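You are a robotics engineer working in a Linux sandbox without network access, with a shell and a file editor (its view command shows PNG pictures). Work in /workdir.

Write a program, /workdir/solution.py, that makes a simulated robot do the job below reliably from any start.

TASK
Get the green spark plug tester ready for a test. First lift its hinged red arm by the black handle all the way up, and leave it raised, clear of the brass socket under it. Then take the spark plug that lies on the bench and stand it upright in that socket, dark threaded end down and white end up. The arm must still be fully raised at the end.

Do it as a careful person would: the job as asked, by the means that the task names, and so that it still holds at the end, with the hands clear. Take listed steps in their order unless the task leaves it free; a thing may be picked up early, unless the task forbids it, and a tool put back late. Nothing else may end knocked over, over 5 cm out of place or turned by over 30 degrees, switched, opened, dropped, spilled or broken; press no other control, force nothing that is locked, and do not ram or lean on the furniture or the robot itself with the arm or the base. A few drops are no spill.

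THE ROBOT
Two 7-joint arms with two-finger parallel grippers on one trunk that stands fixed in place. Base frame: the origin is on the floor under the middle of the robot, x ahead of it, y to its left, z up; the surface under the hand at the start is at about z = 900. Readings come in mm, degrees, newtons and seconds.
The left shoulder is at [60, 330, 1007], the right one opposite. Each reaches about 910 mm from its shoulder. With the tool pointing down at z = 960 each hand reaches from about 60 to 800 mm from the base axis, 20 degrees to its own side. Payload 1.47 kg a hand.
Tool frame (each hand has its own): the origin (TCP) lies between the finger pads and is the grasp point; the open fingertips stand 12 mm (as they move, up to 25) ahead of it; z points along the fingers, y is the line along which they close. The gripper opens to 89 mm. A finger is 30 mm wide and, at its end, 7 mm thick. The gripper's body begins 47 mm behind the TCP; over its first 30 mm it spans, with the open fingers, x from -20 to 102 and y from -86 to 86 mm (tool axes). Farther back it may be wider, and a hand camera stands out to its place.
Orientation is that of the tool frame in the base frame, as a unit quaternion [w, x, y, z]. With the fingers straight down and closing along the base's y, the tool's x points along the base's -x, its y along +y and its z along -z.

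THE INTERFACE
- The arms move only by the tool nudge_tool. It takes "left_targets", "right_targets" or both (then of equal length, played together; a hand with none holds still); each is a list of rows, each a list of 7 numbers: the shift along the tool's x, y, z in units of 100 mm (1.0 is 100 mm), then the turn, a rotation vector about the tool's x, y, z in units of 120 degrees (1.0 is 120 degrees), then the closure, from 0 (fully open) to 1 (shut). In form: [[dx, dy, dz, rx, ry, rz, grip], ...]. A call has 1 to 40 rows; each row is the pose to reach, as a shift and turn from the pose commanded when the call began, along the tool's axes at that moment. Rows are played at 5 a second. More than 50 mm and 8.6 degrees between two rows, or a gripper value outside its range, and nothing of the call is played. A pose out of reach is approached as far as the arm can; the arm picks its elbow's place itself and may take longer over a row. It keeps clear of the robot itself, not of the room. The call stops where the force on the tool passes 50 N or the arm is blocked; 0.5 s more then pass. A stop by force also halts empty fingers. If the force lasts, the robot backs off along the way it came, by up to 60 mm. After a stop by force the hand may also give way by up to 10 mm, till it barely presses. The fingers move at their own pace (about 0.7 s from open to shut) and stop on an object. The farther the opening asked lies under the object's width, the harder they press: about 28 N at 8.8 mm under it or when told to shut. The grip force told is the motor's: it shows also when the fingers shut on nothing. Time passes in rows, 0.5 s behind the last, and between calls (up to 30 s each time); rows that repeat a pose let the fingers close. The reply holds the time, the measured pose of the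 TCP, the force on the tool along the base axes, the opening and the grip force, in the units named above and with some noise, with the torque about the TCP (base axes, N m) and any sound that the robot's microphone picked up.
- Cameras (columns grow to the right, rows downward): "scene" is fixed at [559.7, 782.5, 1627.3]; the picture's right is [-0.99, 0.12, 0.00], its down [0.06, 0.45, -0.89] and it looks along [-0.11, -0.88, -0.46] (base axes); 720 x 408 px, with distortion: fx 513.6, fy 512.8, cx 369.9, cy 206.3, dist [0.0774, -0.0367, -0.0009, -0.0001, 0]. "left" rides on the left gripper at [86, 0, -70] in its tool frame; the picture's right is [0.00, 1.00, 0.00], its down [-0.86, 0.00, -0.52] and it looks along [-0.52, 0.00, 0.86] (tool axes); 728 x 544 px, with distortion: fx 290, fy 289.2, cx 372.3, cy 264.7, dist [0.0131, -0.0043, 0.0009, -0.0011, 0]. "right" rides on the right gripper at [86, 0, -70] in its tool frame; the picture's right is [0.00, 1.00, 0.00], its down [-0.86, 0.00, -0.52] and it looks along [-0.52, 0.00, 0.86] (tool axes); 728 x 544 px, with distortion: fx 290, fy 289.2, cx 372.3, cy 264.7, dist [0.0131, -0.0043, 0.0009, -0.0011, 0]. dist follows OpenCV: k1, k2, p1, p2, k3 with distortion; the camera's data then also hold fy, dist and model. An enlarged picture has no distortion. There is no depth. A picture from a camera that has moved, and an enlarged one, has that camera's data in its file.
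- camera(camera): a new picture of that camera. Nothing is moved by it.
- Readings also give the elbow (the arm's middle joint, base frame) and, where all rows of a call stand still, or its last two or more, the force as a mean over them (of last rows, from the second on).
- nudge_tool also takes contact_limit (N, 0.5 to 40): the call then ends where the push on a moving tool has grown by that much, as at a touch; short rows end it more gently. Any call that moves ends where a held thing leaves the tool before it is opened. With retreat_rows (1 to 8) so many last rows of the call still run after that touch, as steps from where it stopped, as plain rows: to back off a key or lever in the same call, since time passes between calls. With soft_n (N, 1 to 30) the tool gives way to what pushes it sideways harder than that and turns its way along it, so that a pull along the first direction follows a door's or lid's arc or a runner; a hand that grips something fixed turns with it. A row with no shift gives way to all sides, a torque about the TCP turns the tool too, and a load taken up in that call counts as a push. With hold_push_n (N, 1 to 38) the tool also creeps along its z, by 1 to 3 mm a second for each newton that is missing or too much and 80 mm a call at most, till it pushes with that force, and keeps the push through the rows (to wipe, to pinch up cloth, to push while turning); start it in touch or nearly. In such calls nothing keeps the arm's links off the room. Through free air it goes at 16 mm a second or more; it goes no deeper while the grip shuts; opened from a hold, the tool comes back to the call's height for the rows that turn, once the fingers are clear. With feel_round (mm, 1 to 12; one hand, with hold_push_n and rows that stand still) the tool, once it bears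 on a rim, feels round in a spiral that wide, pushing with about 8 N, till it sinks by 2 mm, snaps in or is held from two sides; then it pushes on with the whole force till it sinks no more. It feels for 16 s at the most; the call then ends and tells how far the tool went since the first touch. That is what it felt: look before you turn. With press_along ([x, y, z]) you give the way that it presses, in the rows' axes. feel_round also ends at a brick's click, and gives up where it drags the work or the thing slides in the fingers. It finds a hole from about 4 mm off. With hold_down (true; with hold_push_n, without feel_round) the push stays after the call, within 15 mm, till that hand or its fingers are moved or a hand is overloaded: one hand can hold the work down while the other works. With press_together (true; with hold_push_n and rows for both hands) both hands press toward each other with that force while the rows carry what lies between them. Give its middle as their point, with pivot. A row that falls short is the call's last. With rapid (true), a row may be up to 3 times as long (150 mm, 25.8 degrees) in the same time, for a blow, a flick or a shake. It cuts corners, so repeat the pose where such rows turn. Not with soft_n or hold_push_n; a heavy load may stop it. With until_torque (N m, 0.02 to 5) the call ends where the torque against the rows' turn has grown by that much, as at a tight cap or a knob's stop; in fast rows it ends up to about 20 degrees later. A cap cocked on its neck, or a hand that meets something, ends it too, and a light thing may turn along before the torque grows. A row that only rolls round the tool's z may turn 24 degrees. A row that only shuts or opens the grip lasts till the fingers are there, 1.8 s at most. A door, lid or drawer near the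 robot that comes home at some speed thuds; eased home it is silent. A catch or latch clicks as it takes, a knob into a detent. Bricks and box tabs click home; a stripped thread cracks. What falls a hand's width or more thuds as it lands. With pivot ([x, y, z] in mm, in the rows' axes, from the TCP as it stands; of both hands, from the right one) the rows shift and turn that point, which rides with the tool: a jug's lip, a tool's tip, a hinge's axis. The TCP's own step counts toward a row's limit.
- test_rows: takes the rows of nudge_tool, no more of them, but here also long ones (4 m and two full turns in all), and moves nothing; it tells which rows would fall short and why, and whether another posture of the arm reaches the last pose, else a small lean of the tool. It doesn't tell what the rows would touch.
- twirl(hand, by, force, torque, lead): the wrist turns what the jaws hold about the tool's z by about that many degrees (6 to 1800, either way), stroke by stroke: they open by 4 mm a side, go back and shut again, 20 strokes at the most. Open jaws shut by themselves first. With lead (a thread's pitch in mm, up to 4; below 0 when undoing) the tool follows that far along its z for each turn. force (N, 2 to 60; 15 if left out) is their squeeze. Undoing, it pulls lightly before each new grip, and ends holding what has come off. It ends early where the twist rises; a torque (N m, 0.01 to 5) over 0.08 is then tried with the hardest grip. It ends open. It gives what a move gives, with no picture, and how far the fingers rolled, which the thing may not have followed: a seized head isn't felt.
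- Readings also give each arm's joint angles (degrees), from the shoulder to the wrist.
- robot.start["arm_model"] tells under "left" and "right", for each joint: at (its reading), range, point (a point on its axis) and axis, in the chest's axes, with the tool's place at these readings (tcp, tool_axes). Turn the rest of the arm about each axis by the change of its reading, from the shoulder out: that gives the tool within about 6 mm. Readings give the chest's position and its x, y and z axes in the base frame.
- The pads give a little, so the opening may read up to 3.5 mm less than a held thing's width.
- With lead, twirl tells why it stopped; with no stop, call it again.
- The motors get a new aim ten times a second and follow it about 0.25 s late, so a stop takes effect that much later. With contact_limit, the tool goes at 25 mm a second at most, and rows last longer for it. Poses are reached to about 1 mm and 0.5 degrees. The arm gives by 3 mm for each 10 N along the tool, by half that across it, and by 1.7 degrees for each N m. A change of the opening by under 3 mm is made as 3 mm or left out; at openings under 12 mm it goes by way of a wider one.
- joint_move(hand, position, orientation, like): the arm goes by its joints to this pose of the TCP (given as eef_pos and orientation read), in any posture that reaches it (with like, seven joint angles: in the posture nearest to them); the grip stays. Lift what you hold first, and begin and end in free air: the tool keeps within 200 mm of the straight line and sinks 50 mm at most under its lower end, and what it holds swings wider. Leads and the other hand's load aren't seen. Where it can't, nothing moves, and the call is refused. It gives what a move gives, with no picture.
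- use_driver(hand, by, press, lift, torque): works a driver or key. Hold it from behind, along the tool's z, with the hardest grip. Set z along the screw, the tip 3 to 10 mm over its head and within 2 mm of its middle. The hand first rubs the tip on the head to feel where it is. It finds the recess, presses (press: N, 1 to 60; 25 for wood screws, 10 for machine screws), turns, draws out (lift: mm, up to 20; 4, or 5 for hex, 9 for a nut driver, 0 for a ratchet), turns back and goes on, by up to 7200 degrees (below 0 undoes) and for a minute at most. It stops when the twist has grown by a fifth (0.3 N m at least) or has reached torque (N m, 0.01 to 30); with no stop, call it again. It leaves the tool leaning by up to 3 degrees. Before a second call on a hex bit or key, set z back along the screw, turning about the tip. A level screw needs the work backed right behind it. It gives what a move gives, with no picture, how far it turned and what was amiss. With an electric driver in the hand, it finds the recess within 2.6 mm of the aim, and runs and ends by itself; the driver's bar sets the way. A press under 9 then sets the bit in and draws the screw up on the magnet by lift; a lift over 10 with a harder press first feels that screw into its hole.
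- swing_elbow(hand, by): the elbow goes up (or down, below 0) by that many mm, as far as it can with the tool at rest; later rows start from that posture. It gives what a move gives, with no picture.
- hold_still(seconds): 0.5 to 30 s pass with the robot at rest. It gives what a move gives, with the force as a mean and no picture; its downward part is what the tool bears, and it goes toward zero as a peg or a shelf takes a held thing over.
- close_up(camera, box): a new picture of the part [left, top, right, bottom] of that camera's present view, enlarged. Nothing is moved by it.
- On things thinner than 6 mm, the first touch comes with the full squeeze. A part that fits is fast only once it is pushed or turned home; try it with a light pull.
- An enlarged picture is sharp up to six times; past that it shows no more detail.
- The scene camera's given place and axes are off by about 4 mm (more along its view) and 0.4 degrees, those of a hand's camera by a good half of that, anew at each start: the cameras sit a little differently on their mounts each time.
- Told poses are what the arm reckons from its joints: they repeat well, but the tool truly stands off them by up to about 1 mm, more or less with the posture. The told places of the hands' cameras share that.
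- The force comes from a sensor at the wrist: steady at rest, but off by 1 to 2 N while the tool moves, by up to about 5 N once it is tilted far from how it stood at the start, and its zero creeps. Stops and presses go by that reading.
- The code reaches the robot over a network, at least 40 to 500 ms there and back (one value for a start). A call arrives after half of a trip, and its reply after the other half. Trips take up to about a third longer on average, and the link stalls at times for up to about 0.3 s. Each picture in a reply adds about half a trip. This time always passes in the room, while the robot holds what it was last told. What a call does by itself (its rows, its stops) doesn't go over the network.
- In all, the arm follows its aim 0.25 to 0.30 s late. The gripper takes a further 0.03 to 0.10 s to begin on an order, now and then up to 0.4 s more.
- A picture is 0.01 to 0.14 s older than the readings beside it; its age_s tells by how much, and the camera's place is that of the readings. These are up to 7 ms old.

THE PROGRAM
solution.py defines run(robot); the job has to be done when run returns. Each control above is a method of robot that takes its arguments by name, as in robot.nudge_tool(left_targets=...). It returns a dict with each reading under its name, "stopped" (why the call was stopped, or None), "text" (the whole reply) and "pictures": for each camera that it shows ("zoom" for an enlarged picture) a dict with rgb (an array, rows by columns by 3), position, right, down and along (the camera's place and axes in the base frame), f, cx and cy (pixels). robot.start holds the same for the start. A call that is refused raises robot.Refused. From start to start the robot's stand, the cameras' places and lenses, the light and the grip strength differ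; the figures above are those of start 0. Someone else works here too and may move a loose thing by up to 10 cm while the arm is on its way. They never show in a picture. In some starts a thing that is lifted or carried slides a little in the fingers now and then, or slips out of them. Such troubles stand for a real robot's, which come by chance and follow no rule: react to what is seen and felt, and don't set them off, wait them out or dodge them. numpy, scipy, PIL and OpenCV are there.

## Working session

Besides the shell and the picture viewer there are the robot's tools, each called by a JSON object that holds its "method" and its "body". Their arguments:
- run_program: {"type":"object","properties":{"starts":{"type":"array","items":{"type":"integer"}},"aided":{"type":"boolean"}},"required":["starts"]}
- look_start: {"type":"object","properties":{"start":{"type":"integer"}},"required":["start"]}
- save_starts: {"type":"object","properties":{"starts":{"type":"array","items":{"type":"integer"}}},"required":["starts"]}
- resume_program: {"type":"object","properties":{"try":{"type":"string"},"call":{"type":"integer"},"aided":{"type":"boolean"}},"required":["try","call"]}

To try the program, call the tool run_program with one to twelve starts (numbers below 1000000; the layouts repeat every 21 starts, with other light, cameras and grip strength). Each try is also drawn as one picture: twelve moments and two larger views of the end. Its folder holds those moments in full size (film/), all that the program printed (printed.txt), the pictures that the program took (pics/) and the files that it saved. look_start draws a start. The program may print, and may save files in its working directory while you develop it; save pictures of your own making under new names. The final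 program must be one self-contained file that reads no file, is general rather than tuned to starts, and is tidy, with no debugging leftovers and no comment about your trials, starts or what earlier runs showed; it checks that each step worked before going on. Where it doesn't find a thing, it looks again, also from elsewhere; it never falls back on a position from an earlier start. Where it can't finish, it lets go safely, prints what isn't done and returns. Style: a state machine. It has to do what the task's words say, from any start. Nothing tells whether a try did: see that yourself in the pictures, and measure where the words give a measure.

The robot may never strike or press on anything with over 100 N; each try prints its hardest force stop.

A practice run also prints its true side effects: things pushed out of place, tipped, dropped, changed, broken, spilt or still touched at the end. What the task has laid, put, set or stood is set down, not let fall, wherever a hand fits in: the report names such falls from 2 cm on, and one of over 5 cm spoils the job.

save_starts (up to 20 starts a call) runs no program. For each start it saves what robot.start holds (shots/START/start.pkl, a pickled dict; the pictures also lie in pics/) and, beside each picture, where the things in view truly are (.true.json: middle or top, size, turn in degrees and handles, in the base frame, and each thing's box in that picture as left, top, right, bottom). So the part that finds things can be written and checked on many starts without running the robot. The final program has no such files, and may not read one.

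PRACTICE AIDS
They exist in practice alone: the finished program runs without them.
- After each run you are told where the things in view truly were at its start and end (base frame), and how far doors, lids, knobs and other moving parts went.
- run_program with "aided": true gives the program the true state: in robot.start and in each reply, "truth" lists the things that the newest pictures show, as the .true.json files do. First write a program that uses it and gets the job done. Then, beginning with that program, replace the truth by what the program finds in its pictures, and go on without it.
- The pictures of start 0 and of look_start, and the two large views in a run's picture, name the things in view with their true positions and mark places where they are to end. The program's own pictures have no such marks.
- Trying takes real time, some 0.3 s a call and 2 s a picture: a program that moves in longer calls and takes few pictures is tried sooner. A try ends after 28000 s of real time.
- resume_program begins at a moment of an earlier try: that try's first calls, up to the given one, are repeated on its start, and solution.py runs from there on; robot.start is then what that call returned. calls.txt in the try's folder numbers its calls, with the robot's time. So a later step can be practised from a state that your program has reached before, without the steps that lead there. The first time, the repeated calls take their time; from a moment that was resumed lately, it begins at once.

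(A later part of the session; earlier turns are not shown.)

```bash
cd /workdir; cat dev/clean.py
```

```text
"""Raise the spark plug tester's arm, then stand the spark plug in its socket.

One hand works while the camera of the other watches.  Things are measured by
fitting their outlines to the pictures.  Lengths are in mm, angles in degrees.
"""
from collections import Counter, namedtuple
from enum import Enum, auto

import cv2
import numpy as np
from scipy.spatial.transform import Rotation

X, Y, UP = np.eye(3)
BENCH_Z = 900.0


# ------------------------------------------------------------------ geometry

def unit(v):
    return np.asarray(v, float) / np.linalg.norm(v)


def turn(vector):
    """The rotation matrix (or matrices) of a rotation vector in degrees."""
    return Rotation.from_rotvec(np.radians(vector)).as_matrix()


def axes(z, x):
    """Axes with z as given and x as near as possible to the given one."""
    z = unit(z)
    x = unit(x - z * (x @ z))
    return np.column_stack([x, np.cross(z, x), z])


def heading(yaw, pitch=0.0):
    return turn(UP * yaw) @ turn(-Y * pitch) @ X


def leaning(yaw, lean=0.0):
    """A tool's axes with z down and x along `yaw`, then leant so that z points ahead too."""
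    return axes(heading(yaw, lean - 90), heading(yaw, lean))


def bearing(v):
    return np.degrees(np.arctan2(v[1], v[0]))


def angle_between(a, b):
    return np.degrees(np.arccos(np.clip(unit(a) @ unit(b), -1, 1)))


def wrap(angle):
    return (angle + 180) % 360 - 180


class Pose:
    """A place p with axes R; `a * b` is b, given in a's frame, in the outer frame."""

    def __init__(self, p=(0, 0, 0), R=np.eye(3)):
        self.p, self.R = np.array(p, float), np.array(R, float)
        self.x, self.y, self.z = self.R.T

    def __mul__(self, other):
        return Pose(self.point(other.p), self.R @ other.R)

    def point(self, local):
        return np.asarray(local, float) @ self.R.T + self.p

    def inverse(self):
        return Pose(-self.p @ self.R, self.R.T)

    def shifted(self, by):
        return Pose(self.p + by, self.R)

    def step_to(self, other):
        """The shift and the rotation vector, in this frame, that lead to other."""
        step = self.inverse() * other
        return step.p, np.degrees(Rotation.from_matrix(step.R).as_rotvec())

    def close_to(self, other, mm, degrees):
        shift, rotation = self.step_to(other)
        return np.linalg.norm(shift) <= mm and np.linalg.norm(rotation) <= degrees


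# ------------------------------------------------------- shapes of the things

# A convex part is its corner points and its tint: the weights of log red, green
# and blue by which it stands out from what is round it (None: in any way).
Part = namedtuple("Part", "points tint")
RED, BRASS, TEAL = (1.2, -0.5, -0.5), (1.0, 0.0, -1.0), (-1.0, 0.6, 0.4)
BRIGHT, DARK = (0.33, 0.34, 0.33), (-0.33, -0.34, -0.33)


def box(xs, ys, zs, bevel=0.0):
    corners = np.array([(x, y, z) for x in xs for y in ys for z in zs], float)
    inward = np.sign(corners.mean(0) - corners) * bevel
    return np.vstack([corners + inward * (1 - keep) for keep in np.eye(3)])


def cylinder(radius, *zs):
    around = np.linspace(0, 2 * np.pi, 24, endpoint=False)
    return np.array([(radius * np.cos(a), radius * np.sin(a), z) for a in around for z in zs])


# The tester's frame lies in the hinge, with x from the handle to the hinge and z up.
HINGE_HEIGHT = 209.0
CASE_FRONT, CASE_TOP = -155.0, -89.0
CASE = box((CASE_FRONT, 20), (-100, 100), (-HINGE_HEIGHT, CASE_TOP))
SOCKET_FLOOR = np.array([-90.0, 0.0, CASE_TOP])
ARM = [Part(box((-118, 2), (-24, 24), (-7, 7), bevel=2), RED)]
ARM_MIDDLE = np.array([-60.0, 0.0, 0.0])
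ARM_TRAVEL = 95.0
HANDLE_RADIUS, HANDLE_WIDTH = 135.0, 49.0

# The socket's frame lies in the middle of its floor.
SOCKET_DEPTH = 35.5
SOCKET = [Part(cylinder(20.2, 0, SOCKET_DEPTH), BRASS), Part(cylinder(12.5, SOCKET_DEPTH), DARK)]

# The plug's frame lies in its threaded tip, with z toward the white end.
THREAD = Part(cylinder(7, 2.5, 22), DARK)
HEXAGON = Part(cylinder(10, 22, 40), None)
INSULATOR = Part(cylinder(6.2, 40, 71), BRIGHT)
TERMINAL = Part(cylinder(2.7, 71, 80), None)
PLUG = [THREAD, HEXAGON, INSULATOR, TERMINAL]
PLUG_MIDDLE = np.array([0.0, 0.0, 40.0])
PLUG_RADIUS, PLUG_GRIP_AT, PLUG_GRIP_WIDTH = 9.0, 62.0, 12.0


# -------------------------------------------------------------------- vision

class View:
    """An undistorted picture with the camera that took it."""

    def __init__(self, picture):
        self.camera = Pose(picture["position"], np.column_stack(
            [picture["right"], picture["down"], picture["along"]]))
        self.f = np.array([picture["f"], picture.get("fy", picture["f"])], float)
        self.centre = np.array([picture["cx"], picture["cy"]], float)
        rgb = np.ascontiguousarray(picture["rgb"], np.uint8)
        if picture.get("dist") is not None:
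            lens = np.array([[self.f[0], 0, self.centre[0]], [0, self.f[1], self.centre[1]], [0, 0, 1]])
            rgb = cv2.undistort(rgb, lens, np.array(picture["dist"], float))
        self.size = np.array(rgb.shape[1::-1])
        self.colour = np.log(cv2.GaussianBlur(rgb.astype(np.float32), (0, 0), 0.7) + 8)

    def project(self, points):
        local = (points - self.camera.p) @ self.camera.R
        return local[..., :2] / np.maximum(local[..., 2:], 1) * self.f + self.centre

    def scale(self, point):
        """Pixels per mm at that point."""
        return self.f[0] / max((point - self.camera.p) @ self.camera.z, 1)

    def on_level(self, pixel, z):
        """Where the ray through a pixel meets the height z, or None."""
        ray = self.camera.R @ np.append((pixel - self.centre) / self.f, 1)
        reach = (z - self.camera.p[2]) / ray[2]
        return self.camera.p + reach * ray if reach > 0 else None

    def sample(self, pixels):
        return cv2.remap(self.colour, pixels.astype(np.float32), None, cv2.INTER_LINEAR,
                         borderMode=cv2.BORDER_REPLICATE)

    def region(self, points):
        """The mask of the pixels that a convex shape covers."""
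        mask = np.zeros(self.size[::-1], np.uint8)
        corners = np.clip(self.project(points), -5000, 5000).astype(np.int32)
        return cv2.fillConvexPoly(mask, cv2.convexHull(corners), 1) > 0

    def tinted(self, tint):
        return self.colour @ np.float32(tint)


def outline(view, parts, pose, spacing):
    """The visible rim of each part: points (in the thing's frame), outward normals, tint."""
    pixels = [view.project(pose.point(part.points)).astype(np.float32) for part in parts]
    hulls = [cv2.convexHull(p, returnPoints=False).ravel() for p in pixels]
    depths = [np.linalg.norm(pose.point(part.points.mean(0)) - view.camera.p) for part in parts]
    for part, flat, hull, depth in zip(parts, pixels, hulls, depths):
        ring = np.append(hull, hull[0])
        sides = np.diff(flat[ring], axis=0)
        run = np.append(0, np.cumsum(np.linalg.norm(sides, axis=1)))
        at = np.arange(0, run[-1], spacing * view.scale(pose.p)) + 1e-6
        side = np.clip(np.searchsorted(run, at) - 1, 0, len(hull) - 1)
        points = np.column_stack([np.interp(at, run, c) for c in part.points[ring].T])
        normals = sides[side] @ [[0, -1], [1, 0]]
        normals /= np.linalg.norm(normals, axis=1, keepdims=True) + 1e-9
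        covers = [p[h] for p, h, d in zip(pixels, hulls, depths) if d < depth]
        seen = [all(cv2.pointPolygonTest(cover, tuple(map(float, pixel)), False) < 0 for cover in covers)
                for pixel in view.project(pose.point(points))]
        if any(seen):
            yield points[seen], normals[seen], part.tint


def edge_scores(views, parts, pose, places, rotations, width):
    """For each trial pose near `pose`, the share of its outline that lies on an edge."""
    votes = []
    for view in views:
        across = max(1.2, width * view.scale(pose.p))
        for points, normals, tint in outline(view, parts, pose, max(1.5, width)):
            pixels = view.project(points @ rotations.transpose(0, 2, 1) + places[:, None])
            step = view.sample(pixels - across * normals) - view.sample(pixels + across * normals)
            contrast = np.abs(step).mean(-1) * 0.6 if tint is None else step @ np.float32(tint)
            votes.append(np.tanh(contrast / 0.3))
    return np.hstack(votes).mean(1) if votes else np.zeros(len(places))


def fit(views, parts, guess, shifts, turns=(), about=(0, 0, 0), widths=(3.0, 0.6)):
    """The pose whose outline suits the pictures best, and its score (1 at most).

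    The search spans plus and minus each of the `shifts` and of the `turns`, the
    latter about the thing's point `about`.  `widths` are the first and last edge widths.
    """
    motions = np.array([[*s, 0, 0, 0] for s in shifts] + [[0, 0, 0, *t] for t in turns], float)
    random = np.random.default_rng(0)
    trials = random.uniform(-1, 1, (2500, len(motions)))
    pose, pivot = guess, guess.point(about)
    for width, jitter in zip(np.geomspace(*widths, 10), np.geomspace(0.15, 0.008, 10)):
        moves = trials @ motions
        rotations = turn(moves[:, 3:]) @ guess.R
        places = pivot + moves[:, :3] - rotations @ np.asarray(about, float)
        scores = edge_scores(views, parts, pose, places, rotations, width)
        best = np.argsort(-scores)[:40]
        pose, score = Pose(places[best[0]], rotations[best[0]]), scores[best[0]]
        a, b, c = trials[random.choice(best, (3, 500))]
        bred = a + random.uniform(0, 0.7, (500, 1)) * (b - c) + random.normal(0, jitter, a.shape)
        trials = np.vstack([trials[best], np.clip(bred, -1.2, 1.2)])
    return pose, score


def spot_tester(views):
    """The rough frame of the tester, a red plate over a green case, or None."""
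    teal = [view.tinted(TEAL) > 0.2 for view in views]
    best, best_share = None, 0.12
    for view in views:
        red = view.tinted((1, -0.5, -0.5)) > 0.95
        red = cv2.morphologyEx(red.astype(np.uint8), cv2.MORPH_OPEN, np.ones((5, 5)))
        _, _, stats, centres = cv2.connectedComponentsWithStats(red)
        for area, centre in zip(stats[1:, cv2.CC_STAT_AREA], centres[1:]):
            middle = view.on_level(centre, BENCH_Z + HINGE_HEIGHT)
            if middle is None or not 1200 < area / view.scale(middle) ** 2 < 12000:
                continue
            tester = Pose(middle - ARM_MIDDLE)
            cases = [other.region(tester.point(CASE)) for other in views]
            share = np.mean([mask[case].sum() / max(case.sum(), 1) for mask, case in zip(teal, cases)])
            if share > best_share and np.linalg.norm(middle[:2]) < 1100:
                best, best_share = tester, share
    return best


def plug_likeness(view, tips, R):
    """How clearly a white bar in line with a dark one shows for plugs that lie so (x up)."""
    white = [(5, 0, 47), (5, 0, 55), (5, 0, 66)]
    around = [(0, side * 12, z) for side in (-1, 1) for z in (48, 58, 68)] + [(0, y, 88) for y in (-6, 0, 6)]
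    thread = [(6, 0, 6), (6, 0, 12)]
    flanks = [(0, side * 15, 10) for side in (-1, 1)]
    colour = view.sample(view.project(tips[:, None] + np.array(white + around + thread + flanks) @ R.T))
    cast = np.ptp(colour[:, :3].mean(1), axis=-1)
    white, around, thread, flanks = np.split(colour.mean(-1), [3, 12, 14], axis=1)
    white, thread = white.min(1), thread.max(1)
    return np.minimum.reduce([white - around.max(1), 0.6 * (white - thread),
                              0.6 + flanks.min(1) - thread]) - np.maximum(cast - 0.15, 0)


def spot_plugs(view, surface_z, low, high, hidden=None, cell=2.0):
    """Plugs that lie on a level surface between two corners, as (score, pose), best first."""
    xs, ys = np.meshgrid(np.arange(low[0], high[0], cell), np.arange(low[1], high[1], cell))
    places = np.dstack([xs, ys, np.full_like(xs, surface_z + PLUG_RADIUS)])
    pixels = view.project(places + 5 * UP)
    standout = cv2.morphologyEx(view.sample(pixels).mean(-1), cv2.MORPH_TOPHAT, np.ones((13, 13)))
    seeds = (standout > 0.25) & ((pixels > 0) & (pixels < view.size - 1)).all(-1)
    if hidden is not None:
        columns, rows = pixels[seeds].astype(int).T
        seeds[seeds] = ~view.region(hidden)[rows, columns]
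    seeds = places[seeds][np.argsort(-standout[seeds])[:12000]]
    if not len(seeds):
        return []
    yaws = np.arange(0, 360, 10)
    layings = [axes(heading(yaw), UP) for yaw in yaws]
    likeness = np.array([plug_likeness(view, seeds - 55 * R[:, 2], R) for R in layings])
    found = []
    while len(found) < 6 and likeness.max() > 0.2:
        laying, seed = np.unravel_index(likeness.argmax(), likeness.shape)
        pose, edges = track_plug(view, Pose(seeds[seed] - 55 * layings[laying][:, 2], layings[laying]))
        found.append((edges + likeness[laying, seed] / 2, pose))
        likeness[np.ix_(abs(wrap(yaws - yaws[laying])) < 90,
                        np.linalg.norm(seeds - seeds[seed], axis=1) < 20)] = 0
    return sorted(found, key=lambda item: -item[0])


def track_plug(view, guess):
    """The pose and score of a lying plug that is near the guess."""
    return fit([view], PLUG, guess, [5 * guess.y, 9 * guess.z], [10 * UP], PLUG_MIDDLE, (2.5, 1.2))


def swung(tester, angle):
    """The frame of the tester's arm, raised by that angle."""
    return tester * Pose(R=turn(Y * angle))


def arm_angle(view, tester):
    """How far the tester's arm is raised, and the score of that fit."""
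    slack = [6 * view.camera.x, 6 * view.camera.y]
    fits = [fit([view], ARM, swung(tester, angle), slack, [16 * tester.y], widths=(4, 0.6))
            for angle in (10, 37, 64, 91)]
    arm, score = max(fits, key=lambda item: item[1])
    return tester.step_to(arm)[1][1], score


def socket_bias(view, socket):
    """How far off its place the socket shows in this picture, or None if it isn't seen."""
    seen, score = fit([view], SOCKET, socket, 12 * view.camera.R.T)
    return seen.p - socket.p if score > 0.5 else None


def standing_plug(view, socket):
    """The pose, as far as this view shows it, of a plug with its white end out of the socket."""
    bias = socket_bias(view, socket)
    if bias is None:
        return None
    ahead = unit((socket.p - view.camera.p) * (1, 1, 0))
    guess = socket.shifted(bias + 6 * UP)
    plug, score = fit([view], [INSULATOR, TERMINAL], guess, [6 * np.cross(UP, ahead), 14 * UP],
                      [18 * ahead], PLUG_MIDDLE, (2.5, 0.8))
    return plug.shifted(-bias) if score > 0.55 else None


# -------------------------------------------------------------------- motion

class Slipped(Exception):
    """What a hand held has left its fingers."""


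class Blocked(Exception):
    """A hand didn't get where it was sent."""


class Hand:
    """One arm with its gripper and camera."""

    MAX_GAP = 89.0

    def __init__(self, robot, readings, name):
        self.robot, self.readings, self.name = robot, readings, name
        self.side = 1 if name == "right" else -1
        self.opening = self.MAX_GAP
        self.holding = False
< truncated lines 349-553 >
..., its camera's side."""
        hand = self.worker
        shoulder = hand.side * bearing(place - (60, -330 * hand.side, 0))
        roll = np.clip(wrap(shoulder - hand.side * yaw), -170, 170)
        hand.jump(Pose(place, leaning(yaw, lean)), (shoulder, 8, 0, 96, 0, 76 - lean, roll))

    def survey(self, number):
        place, yaw, lean = SURVEYS[number % len(SURVEYS)]
        self.reach_down(np.multiply(place, (1, self.worker.side, 1)), yaw * self.worker.side, lean)
        return self.worker.look()

    def on_handle(self, angle, outward=0.0, aside=0.0):
        """The worker's pose with the handle between its fingertips."""
        R = axes(heading(0, 5 + 7 * angle / ARM_TRAVEL), UP)
        handle = turn(Y * angle) @ (-HANDLE_RADIUS - outward, aside, 0)
        return self.tester * Pose(handle + R @ (4, 0, -19), R)

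    def over_socket(self, height):
        """The worker's pose that has the held plug upright, its tip that high over the floor."""
        ahead = self.station(*BEFORE_SOCKET).z
        return Pose(self.socket.p + height * UP, axes(UP, -ahead)) * self.held.inverse()

    # ---- the tester's arm

    def find_tester(self):
        tries = self.visits[State.FIND_TESTER]
        if tries == 1:
            views = [View(picture) for picture in self.robot.start["pictures"].values()]
        else:
            views = [self.survey(tries - 2), self.watcher.look(), self.watcher.look("scene")]
        rough = spot_tester(views)
        if rough is None:
            return State.FIND_TESTER
        self.tester, _ = fit(views, ARM, rough, [30 * X, 30 * Y, 10 * UP], [25 * UP], ARM_MIDDLE, (6, 1))
        self.work_near(self.tester.p)
        return State.MEASURE_ARM

    def measure_arm(self):
        hand, middle = self.worker, self.tester.point(ARM_MIDDLE)
        self.park_watcher()
        hand.jump(self.station(*ARM_VIEWS[0]), HANDLE_POSTURE)
        views = [hand.close_up(middle, 110)]
        hand.glide(self.station(*ARM_VIEWS[1]))
        views.append(hand.close_up(middle, 110))
        tester, score = fit(views, ARM, self.tester, [30 * X, 30 * Y, 20 * UP], [10 * UP], ARM_MIDDLE, (6, 0.6))
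        if score < 0.45:
            return State.FIND_TESTER
        self.tester, self.socket, self.angle = tester, tester * Pose(SOCKET_FLOOR), 0.0
        return State.GRIP_HANDLE

    def grip_handle(self):
        hand, grip = self.worker, self.on_handle(self.angle)
        hand.open(80)
        hand.glide(grip * Pose((5, 0, -50)), settle=3)
        self.free_force = hand.force
        if not hand.glide(grip, step=5, touch=8) and hand.grasp(HANDLE_WIDTH):
            return State.RAISE_ARM
        self.leave_handle()
        return State.MEASURE_ARM if self.angle < 5 else State.CHECK_ARM

    def swing_arm(self, goal):
        """Lead the handle along its arc, giving way to any pull; return the (outward, aside) given."""
        hand, free = self.worker, self.free_force
        give = np.zeros(2)
        last = self.on_handle(self.angle)
        count = int(abs(goal - self.angle) / 11) + 1
        for angle in np.linspace(self.angle, goal, count + 1):
            pull = (hand.force - free) @ swung(self.tester, self.angle).R
            give += np.clip((-pull[0] / 5, pull[1] / 7), -4, 4)
            pose = self.on_handle(angle, *give)
            hand.glide(self.on_handle((self.angle + angle) / 2, *give), pose, step=7, settle=2, start=last)
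            self.angle, last = angle, pose
        return give

    def raise_arm(self):
        give = self.swing_arm(max(self.angle, ARM_TRAVEL - 11))
        arc = [self.on_handle(self.angle + more, *give) for more in range(0, 25, 4)]
        self.worker.glide(*arc[1:], step=2, touch=6, start=arc[0])
        self.leave_handle()
        return State.CHECK_ARM

    def leave_handle(self):
        self.worker.open(80)
        self.worker.back_off(60)
        self.worker.glide(self.station(*CLEAR_OF_ARM), step=20)

    def check_arm(self):
        self.park_watcher()
        for hand in (self.watcher, self.worker):
            angle, score = arm_angle(hand.close_up(self.tester.point((-40, 0, 50)), 125), self.tester)
            if score > 0.5:
                break
        else:
            self.worker.jump(self.station(*ARM_VIEWS[self.visits[State.CHECK_ARM] % 2]), HANDLE_POSTURE)
            return State.CHECK_ARM
        self.angle, self.arm_raised = angle, angle > ARM_TRAVEL - 3
        if self.arm_raised:
            return State.DONE if self.plug_stands else State.FIND_PLUG
        self.work_near(self.tester.p)
        self.park_watcher()
        self.worker.jump(self.station(*CLEAR_OF_ARM), HANDLE_POSTURE)
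        return State.GRIP_HANDLE

    # ---- the plug

    def plugs_in(self, view, low=(180, -560), high=(950, 560)):
        """The likely plugs that a picture shows on the bench or on the tester, best first."""
        case = self.tester.point(CASE)
        found = spot_plugs(view, BENCH_Z, low, high, hidden=case)
        found += spot_plugs(view, case[:, 2].max(), case.min(0), case.max(0))
        return [pose for score, pose in sorted(found, key=lambda item: -item[0]) if score > 0.88]

    def look_at_plug(self):
        """Find the plug anew from where the worker is; tell whether it lies as it was thought to."""
        middle = self.plug.point(PLUG_MIDDLE)
        plugs = self.plugs_in(self.worker.look(), middle - 160, middle + 160)
        if not plugs:
            self.false_plugs.append(self.plug)
        expected, self.plug = self.plug, plugs[0] if plugs else None
        return bool(plugs) and self.plug.close_to(expected, 25, 20)

    def way_to_plug(self):
        """The next state for the plug as last seen: it must lie well clear of the tester to be picked."""
        if self.plug is None:
            return State.FIND_PLUG
        plug = self.tester.inverse() * self.plug
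        nearest = plug.point((0, 0, PLUG_GRIP_AT))[0] + max(HAND_RADIUS, CAMERA_REACH * plug.z[0])
        return State.INSPECT_PLUG if nearest < CASE_FRONT - 20 else State.FETCH_PLUG

    def find_plug(self):
        self.park_watcher()
        for number in range(len(SURVEYS)):
            for plug in self.plugs_in(self.survey(number)):
                if not any(plug.close_to(other, 15, 30) for other in self.false_plugs):
                    self.plug = plug
                    self.work_near(plug.p)
                    self.park_watcher()
                    return self.way_to_plug()
        self.false_plugs.clear()
        return State.CHECK_PLUG if self.picked_at else State.FIND_PLUG

    def inspect_plug(self):
        self.reach_down(self.plug.p + 130 * UP, bearing(self.plug.z))
        return State.PICK_PLUG if self.look_at_plug() else self.way_to_plug()

    def fetch_plug(self):
        """Take a plug that lies too near something, with the hand leaning, and lay it on the open bench."""
        hand, yaw = self.worker, bearing(self.tester.x)
        R = leaning(yaw, FETCH_LEAN)
        self.reach_down(self.plug.point(PLUG_MIDDLE) - 120 * R[:, 2] + 40 * UP, yaw, FETCH_LEAN)
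        hand.open()
        if not self.look_at_plug():
            return State.FETCH_PLUG if self.plug else State.FIND_PLUG
        place = self.tester.inverse().point(self.plug.point(PLUG_MIDDLE))
        if place[2] < CASE_TOP and abs(place[1]) < 150:
            place[0] = min(place[0], CASE_FRONT - 27)
        grip = Pose(self.tester.point(place) + 10 * UP, R)
        hand.glide(grip * Pose(-90 * UP))
        if not hand.glide(grip.shifted(6 * UP), step=5, touch=4):
            hand.glide(grip.shifted(-6 * UP), step=1.5, touch=3)
        hand.glide(hand.pose.shifted(7 * UP))
        if not hand.grasp():
            hand.open()
            hand.back_off(90)
            return State.FIND_PLUG
        raised = hand.pose * Pose(-90 * UP)
        spot = self.station(*OVER_OPEN_BENCH).p
        hand.glide(raised, Pose((*spot[:2], raised.p[2]), R), Pose((*spot[:2], BENCH_Z + 55), R), step=15)
        hand.set_down(45)
        return State.FIND_PLUG

    def pick_plug(self):
        hand = self.worker
        grip = Pose(self.plug.point((0, 0, PLUG_GRIP_AT)), leaning(bearing(self.plug.z)))
        hand.open(36)
        hand.glide(grip.shifted(125 * UP))
        if not hand.glide(grip.shifted(24 * UP), step=5, touch=5):
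            hand.glide(grip.shifted(6 * UP), step=2, touch=4)
        reach = hand.pose.p[2] + 1.5 - grip.p[2]
        hand.glide(grip.shifted(reach * UP))
        plug, score = track_plug(hand.look(), self.plug)
        unmoved = score > 0.4 and plug.close_to(self.plug, 8, 7)
        if unmoved and reach < 22 and hand.grasp(PLUG_GRIP_WIDTH):
            self.picked_at = hand.pose
            self.held = Pose((-PLUG_GRIP_AT, 0, reach), axes(X, -UP))
            return State.CARRY_PLUG
        hand.open(36)
        hand.back_off(max(120 - reach, 8))
        return State.FETCH_PLUG if unmoved and reach >= 22 else State.INSPECT_PLUG

    def carry_plug(self):
        """Turn the plug upright over the open bench and bring it over the socket."""
        hand = self.worker
        hand.glide(hand.pose.shifted(100 * UP), step=20)
        while hand.wrist_roll > 20:
            hand.glide(hand.pose * Pose(R=turn(-60 * hand.side * UP)))
        hand.jump(self.station(*OVER_OPEN_BENCH), SOCKET_POSTURE)
        self.watcher.glide(self.station(*WATCHING[0]))
        hand.glide(self.station(*BEFORE_SOCKET))
        self.sight_socket()
        hover = self.over_socket(HOVER)
        hand.glide(hover * Pose(-80 * UP), hover, step=20)
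        return State.ALIGN_PLUG

    def sight_socket(self):
        """Correct the socket's place across the fingers by sighting it past the held plug."""
        tool, view = self.worker.pose, self.worker.look()
        plug, score = fit([view], [INSULATOR], tool * self.held, [8 * tool.x, 7 * tool.y, 8 * tool.z],
                          widths=(3, 1.5))
        bias = socket_bias(view, self.socket)
        if bias is not None and score > 0.4:
            self.socket = self.socket.shifted((bias - (plug.p - tool.p)) @ tool.y * tool.y)

    def measure_held(self):
        """Find from the side how the plug sits in the fingers; tell whether it was seen."""
        view = self.watcher.close_up(self.socket.p + 70 * UP, 85)
        tool, bias = self.worker.pose, socket_bias(view, self.socket)
        if bias is None:
            return False
        plug, score = fit([view], [THREAD, HEXAGON, TERMINAL], (tool * self.held).shifted(bias),
                          [14 * tool.x, 10 * tool.z], [25 * tool.y], (0, 0, PLUG_GRIP_AT))
        if score > 0.36:
            self.held = tool.inverse() * plug.shifted(-bias)
        return score > 0.36

    def align_plug(self):
        hand, misses = self.worker, 0
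        for _ in range(5):
            if not self.measure_held():
                misses += 1
                if misses == len(WATCHING):
                    break
                self.watcher.glide(self.station(*WATCHING[misses]))
                continue
            hover = self.over_socket(HOVER)
            if hand.pose.close_to(hover, 5, 3):
                return State.SEAT_PLUG
            hand.glide(hover, step=8)
        return State.PUT_BACK_PLUG

    def seat_plug(self):
        hand, tries = self.worker, self.visits[State.SEAT_PLUG]
        aside = hand.pose.y * (0, 1.5, -1.5, 0, 3, -3)[(tries - 1) % 6]
        path = [self.over_socket(height).shifted(aside) for height in (HOVER - 10, 6, -6)]
        if not hand.glide(*path[:2], step=4, touch=4):
            hand.glide(path[2], step=1, touch=3)
        if (hand.pose * self.held).p[2] > self.socket.p[2] + 5:
            hand.glide(hand.pose.shifted(5 * UP), self.over_socket(HOVER), step=8)
            return State.ALIGN_PLUG
        hand.open(40)
        hand.back_off(40)
        return State.CHECK_PLUG

    def check_plug(self):
        if self.worker.pose.z[2] < -0.5:
            self.worker.jump(self.station(*BEFORE_SOCKET), SOCKET_POSTURE)
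        self.worker.glide(self.station(*CLEAR_OF_PLUG))
        self.worker.open()
        self.watcher.glide(self.station(*WATCHING[(self.visits[State.CHECK_PLUG] - 1) % 2]))
        seen = [standing_plug(hand.close_up(self.socket.p + 50 * UP, 65), self.socket) for hand in self.hands]
        if None in seen:
            return State.CHECK_PLUG if any(seen) else State.FIND_PLUG
        axis = unit(seen[0].z + seen[1].z - UP)
        tip = (seen[0].p + seen[1].p - self.socket.p) * (1, 1, 0) + (seen[0].p + seen[1].p) * (0, 0, 0.5)
        self.plug = Pose(tip, axes(axis, X))
        self.plug_stands = angle_between(axis, UP) < 5 and tip[2] < self.socket.p[2] + 5
        return State.CHECK_ARM if self.plug_stands else State.RETAKE_PLUG

    def retake_plug(self):
        """Take a plug that leans or sits high in the socket by its white end and lift it out."""
        hand, R = self.worker, self.station(*BEFORE_SOCKET).R
        self.held = Pose((-PLUG_GRIP_AT, 0, 15), axes(X, -UP))
        grip = Pose(self.plug.point((0, 0, PLUG_GRIP_AT)) - 15 * R[:, 2], R)
        hand.open(40)
        hand.glide(grip * Pose(-45 * UP))
        if hand.glide(grip, step=5, touch=4) or not hand.grasp(PLUG_GRIP_WIDTH):
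            hand.open(40)
            hand.back_off(40)
            return State.CHECK_PLUG
        hand.glide(hand.pose.shifted(40 * UP), self.over_socket(HOVER), step=5)
        return State.ALIGN_PLUG

    def put_back_plug(self):
        """Lay the held plug down where it was taken from."""
        hand, place = self.worker, self.picked_at
        if hand.pose.z[2] > -0.5:
            hand.glide(hand.pose.shifted(max(self.socket.p[2] + 115 - hand.pose.p[2], 0) * UP), step=10)
            hand.glide(self.station(*BEFORE_SOCKET), self.station(*OVER_OPEN_BENCH))
            self.park_watcher()
        self.reach_down(place.p + 110 * UP, bearing(place.x))
        hand.glide(place.shifted(40 * UP))
        hand.set_down(50)
        return State.FIND_PLUG

    # ---- when something goes wrong

    def let_go(self):
        """Put down what the worker holds and draw the hand back."""
        hand = self.worker
        if not hand.holding:
            hand.back_off(60)
        elif not self.arm_raised:
            self.swing_arm(0)
            self.leave_handle()
        elif self.picked_at and self.visits[State.RECOVER] < MAX_VISITS // 2:
            self.put_back_plug()
        else:
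            hand.set_down(hand.pose.p[2] - BENCH_Z - 10)

    def recover(self):
        hand = self.worker
        at_socket = self.arm_raised and np.linalg.norm(hand.pose.p - self.socket.p) < 140 and not hand.holding
        self.let_go()
        if self.socket is None:
            return State.FIND_TESTER
        if not self.arm_raised or self.plug_stands:
            return State.CHECK_ARM
        return State.CHECK_PLUG if at_socket and hand.pose.z[2] > -0.5 else State.FIND_PLUG

    def give_up(self):
        self.let_go()
        return State.DONE


def run(robot):
    Job(robot).run()
```

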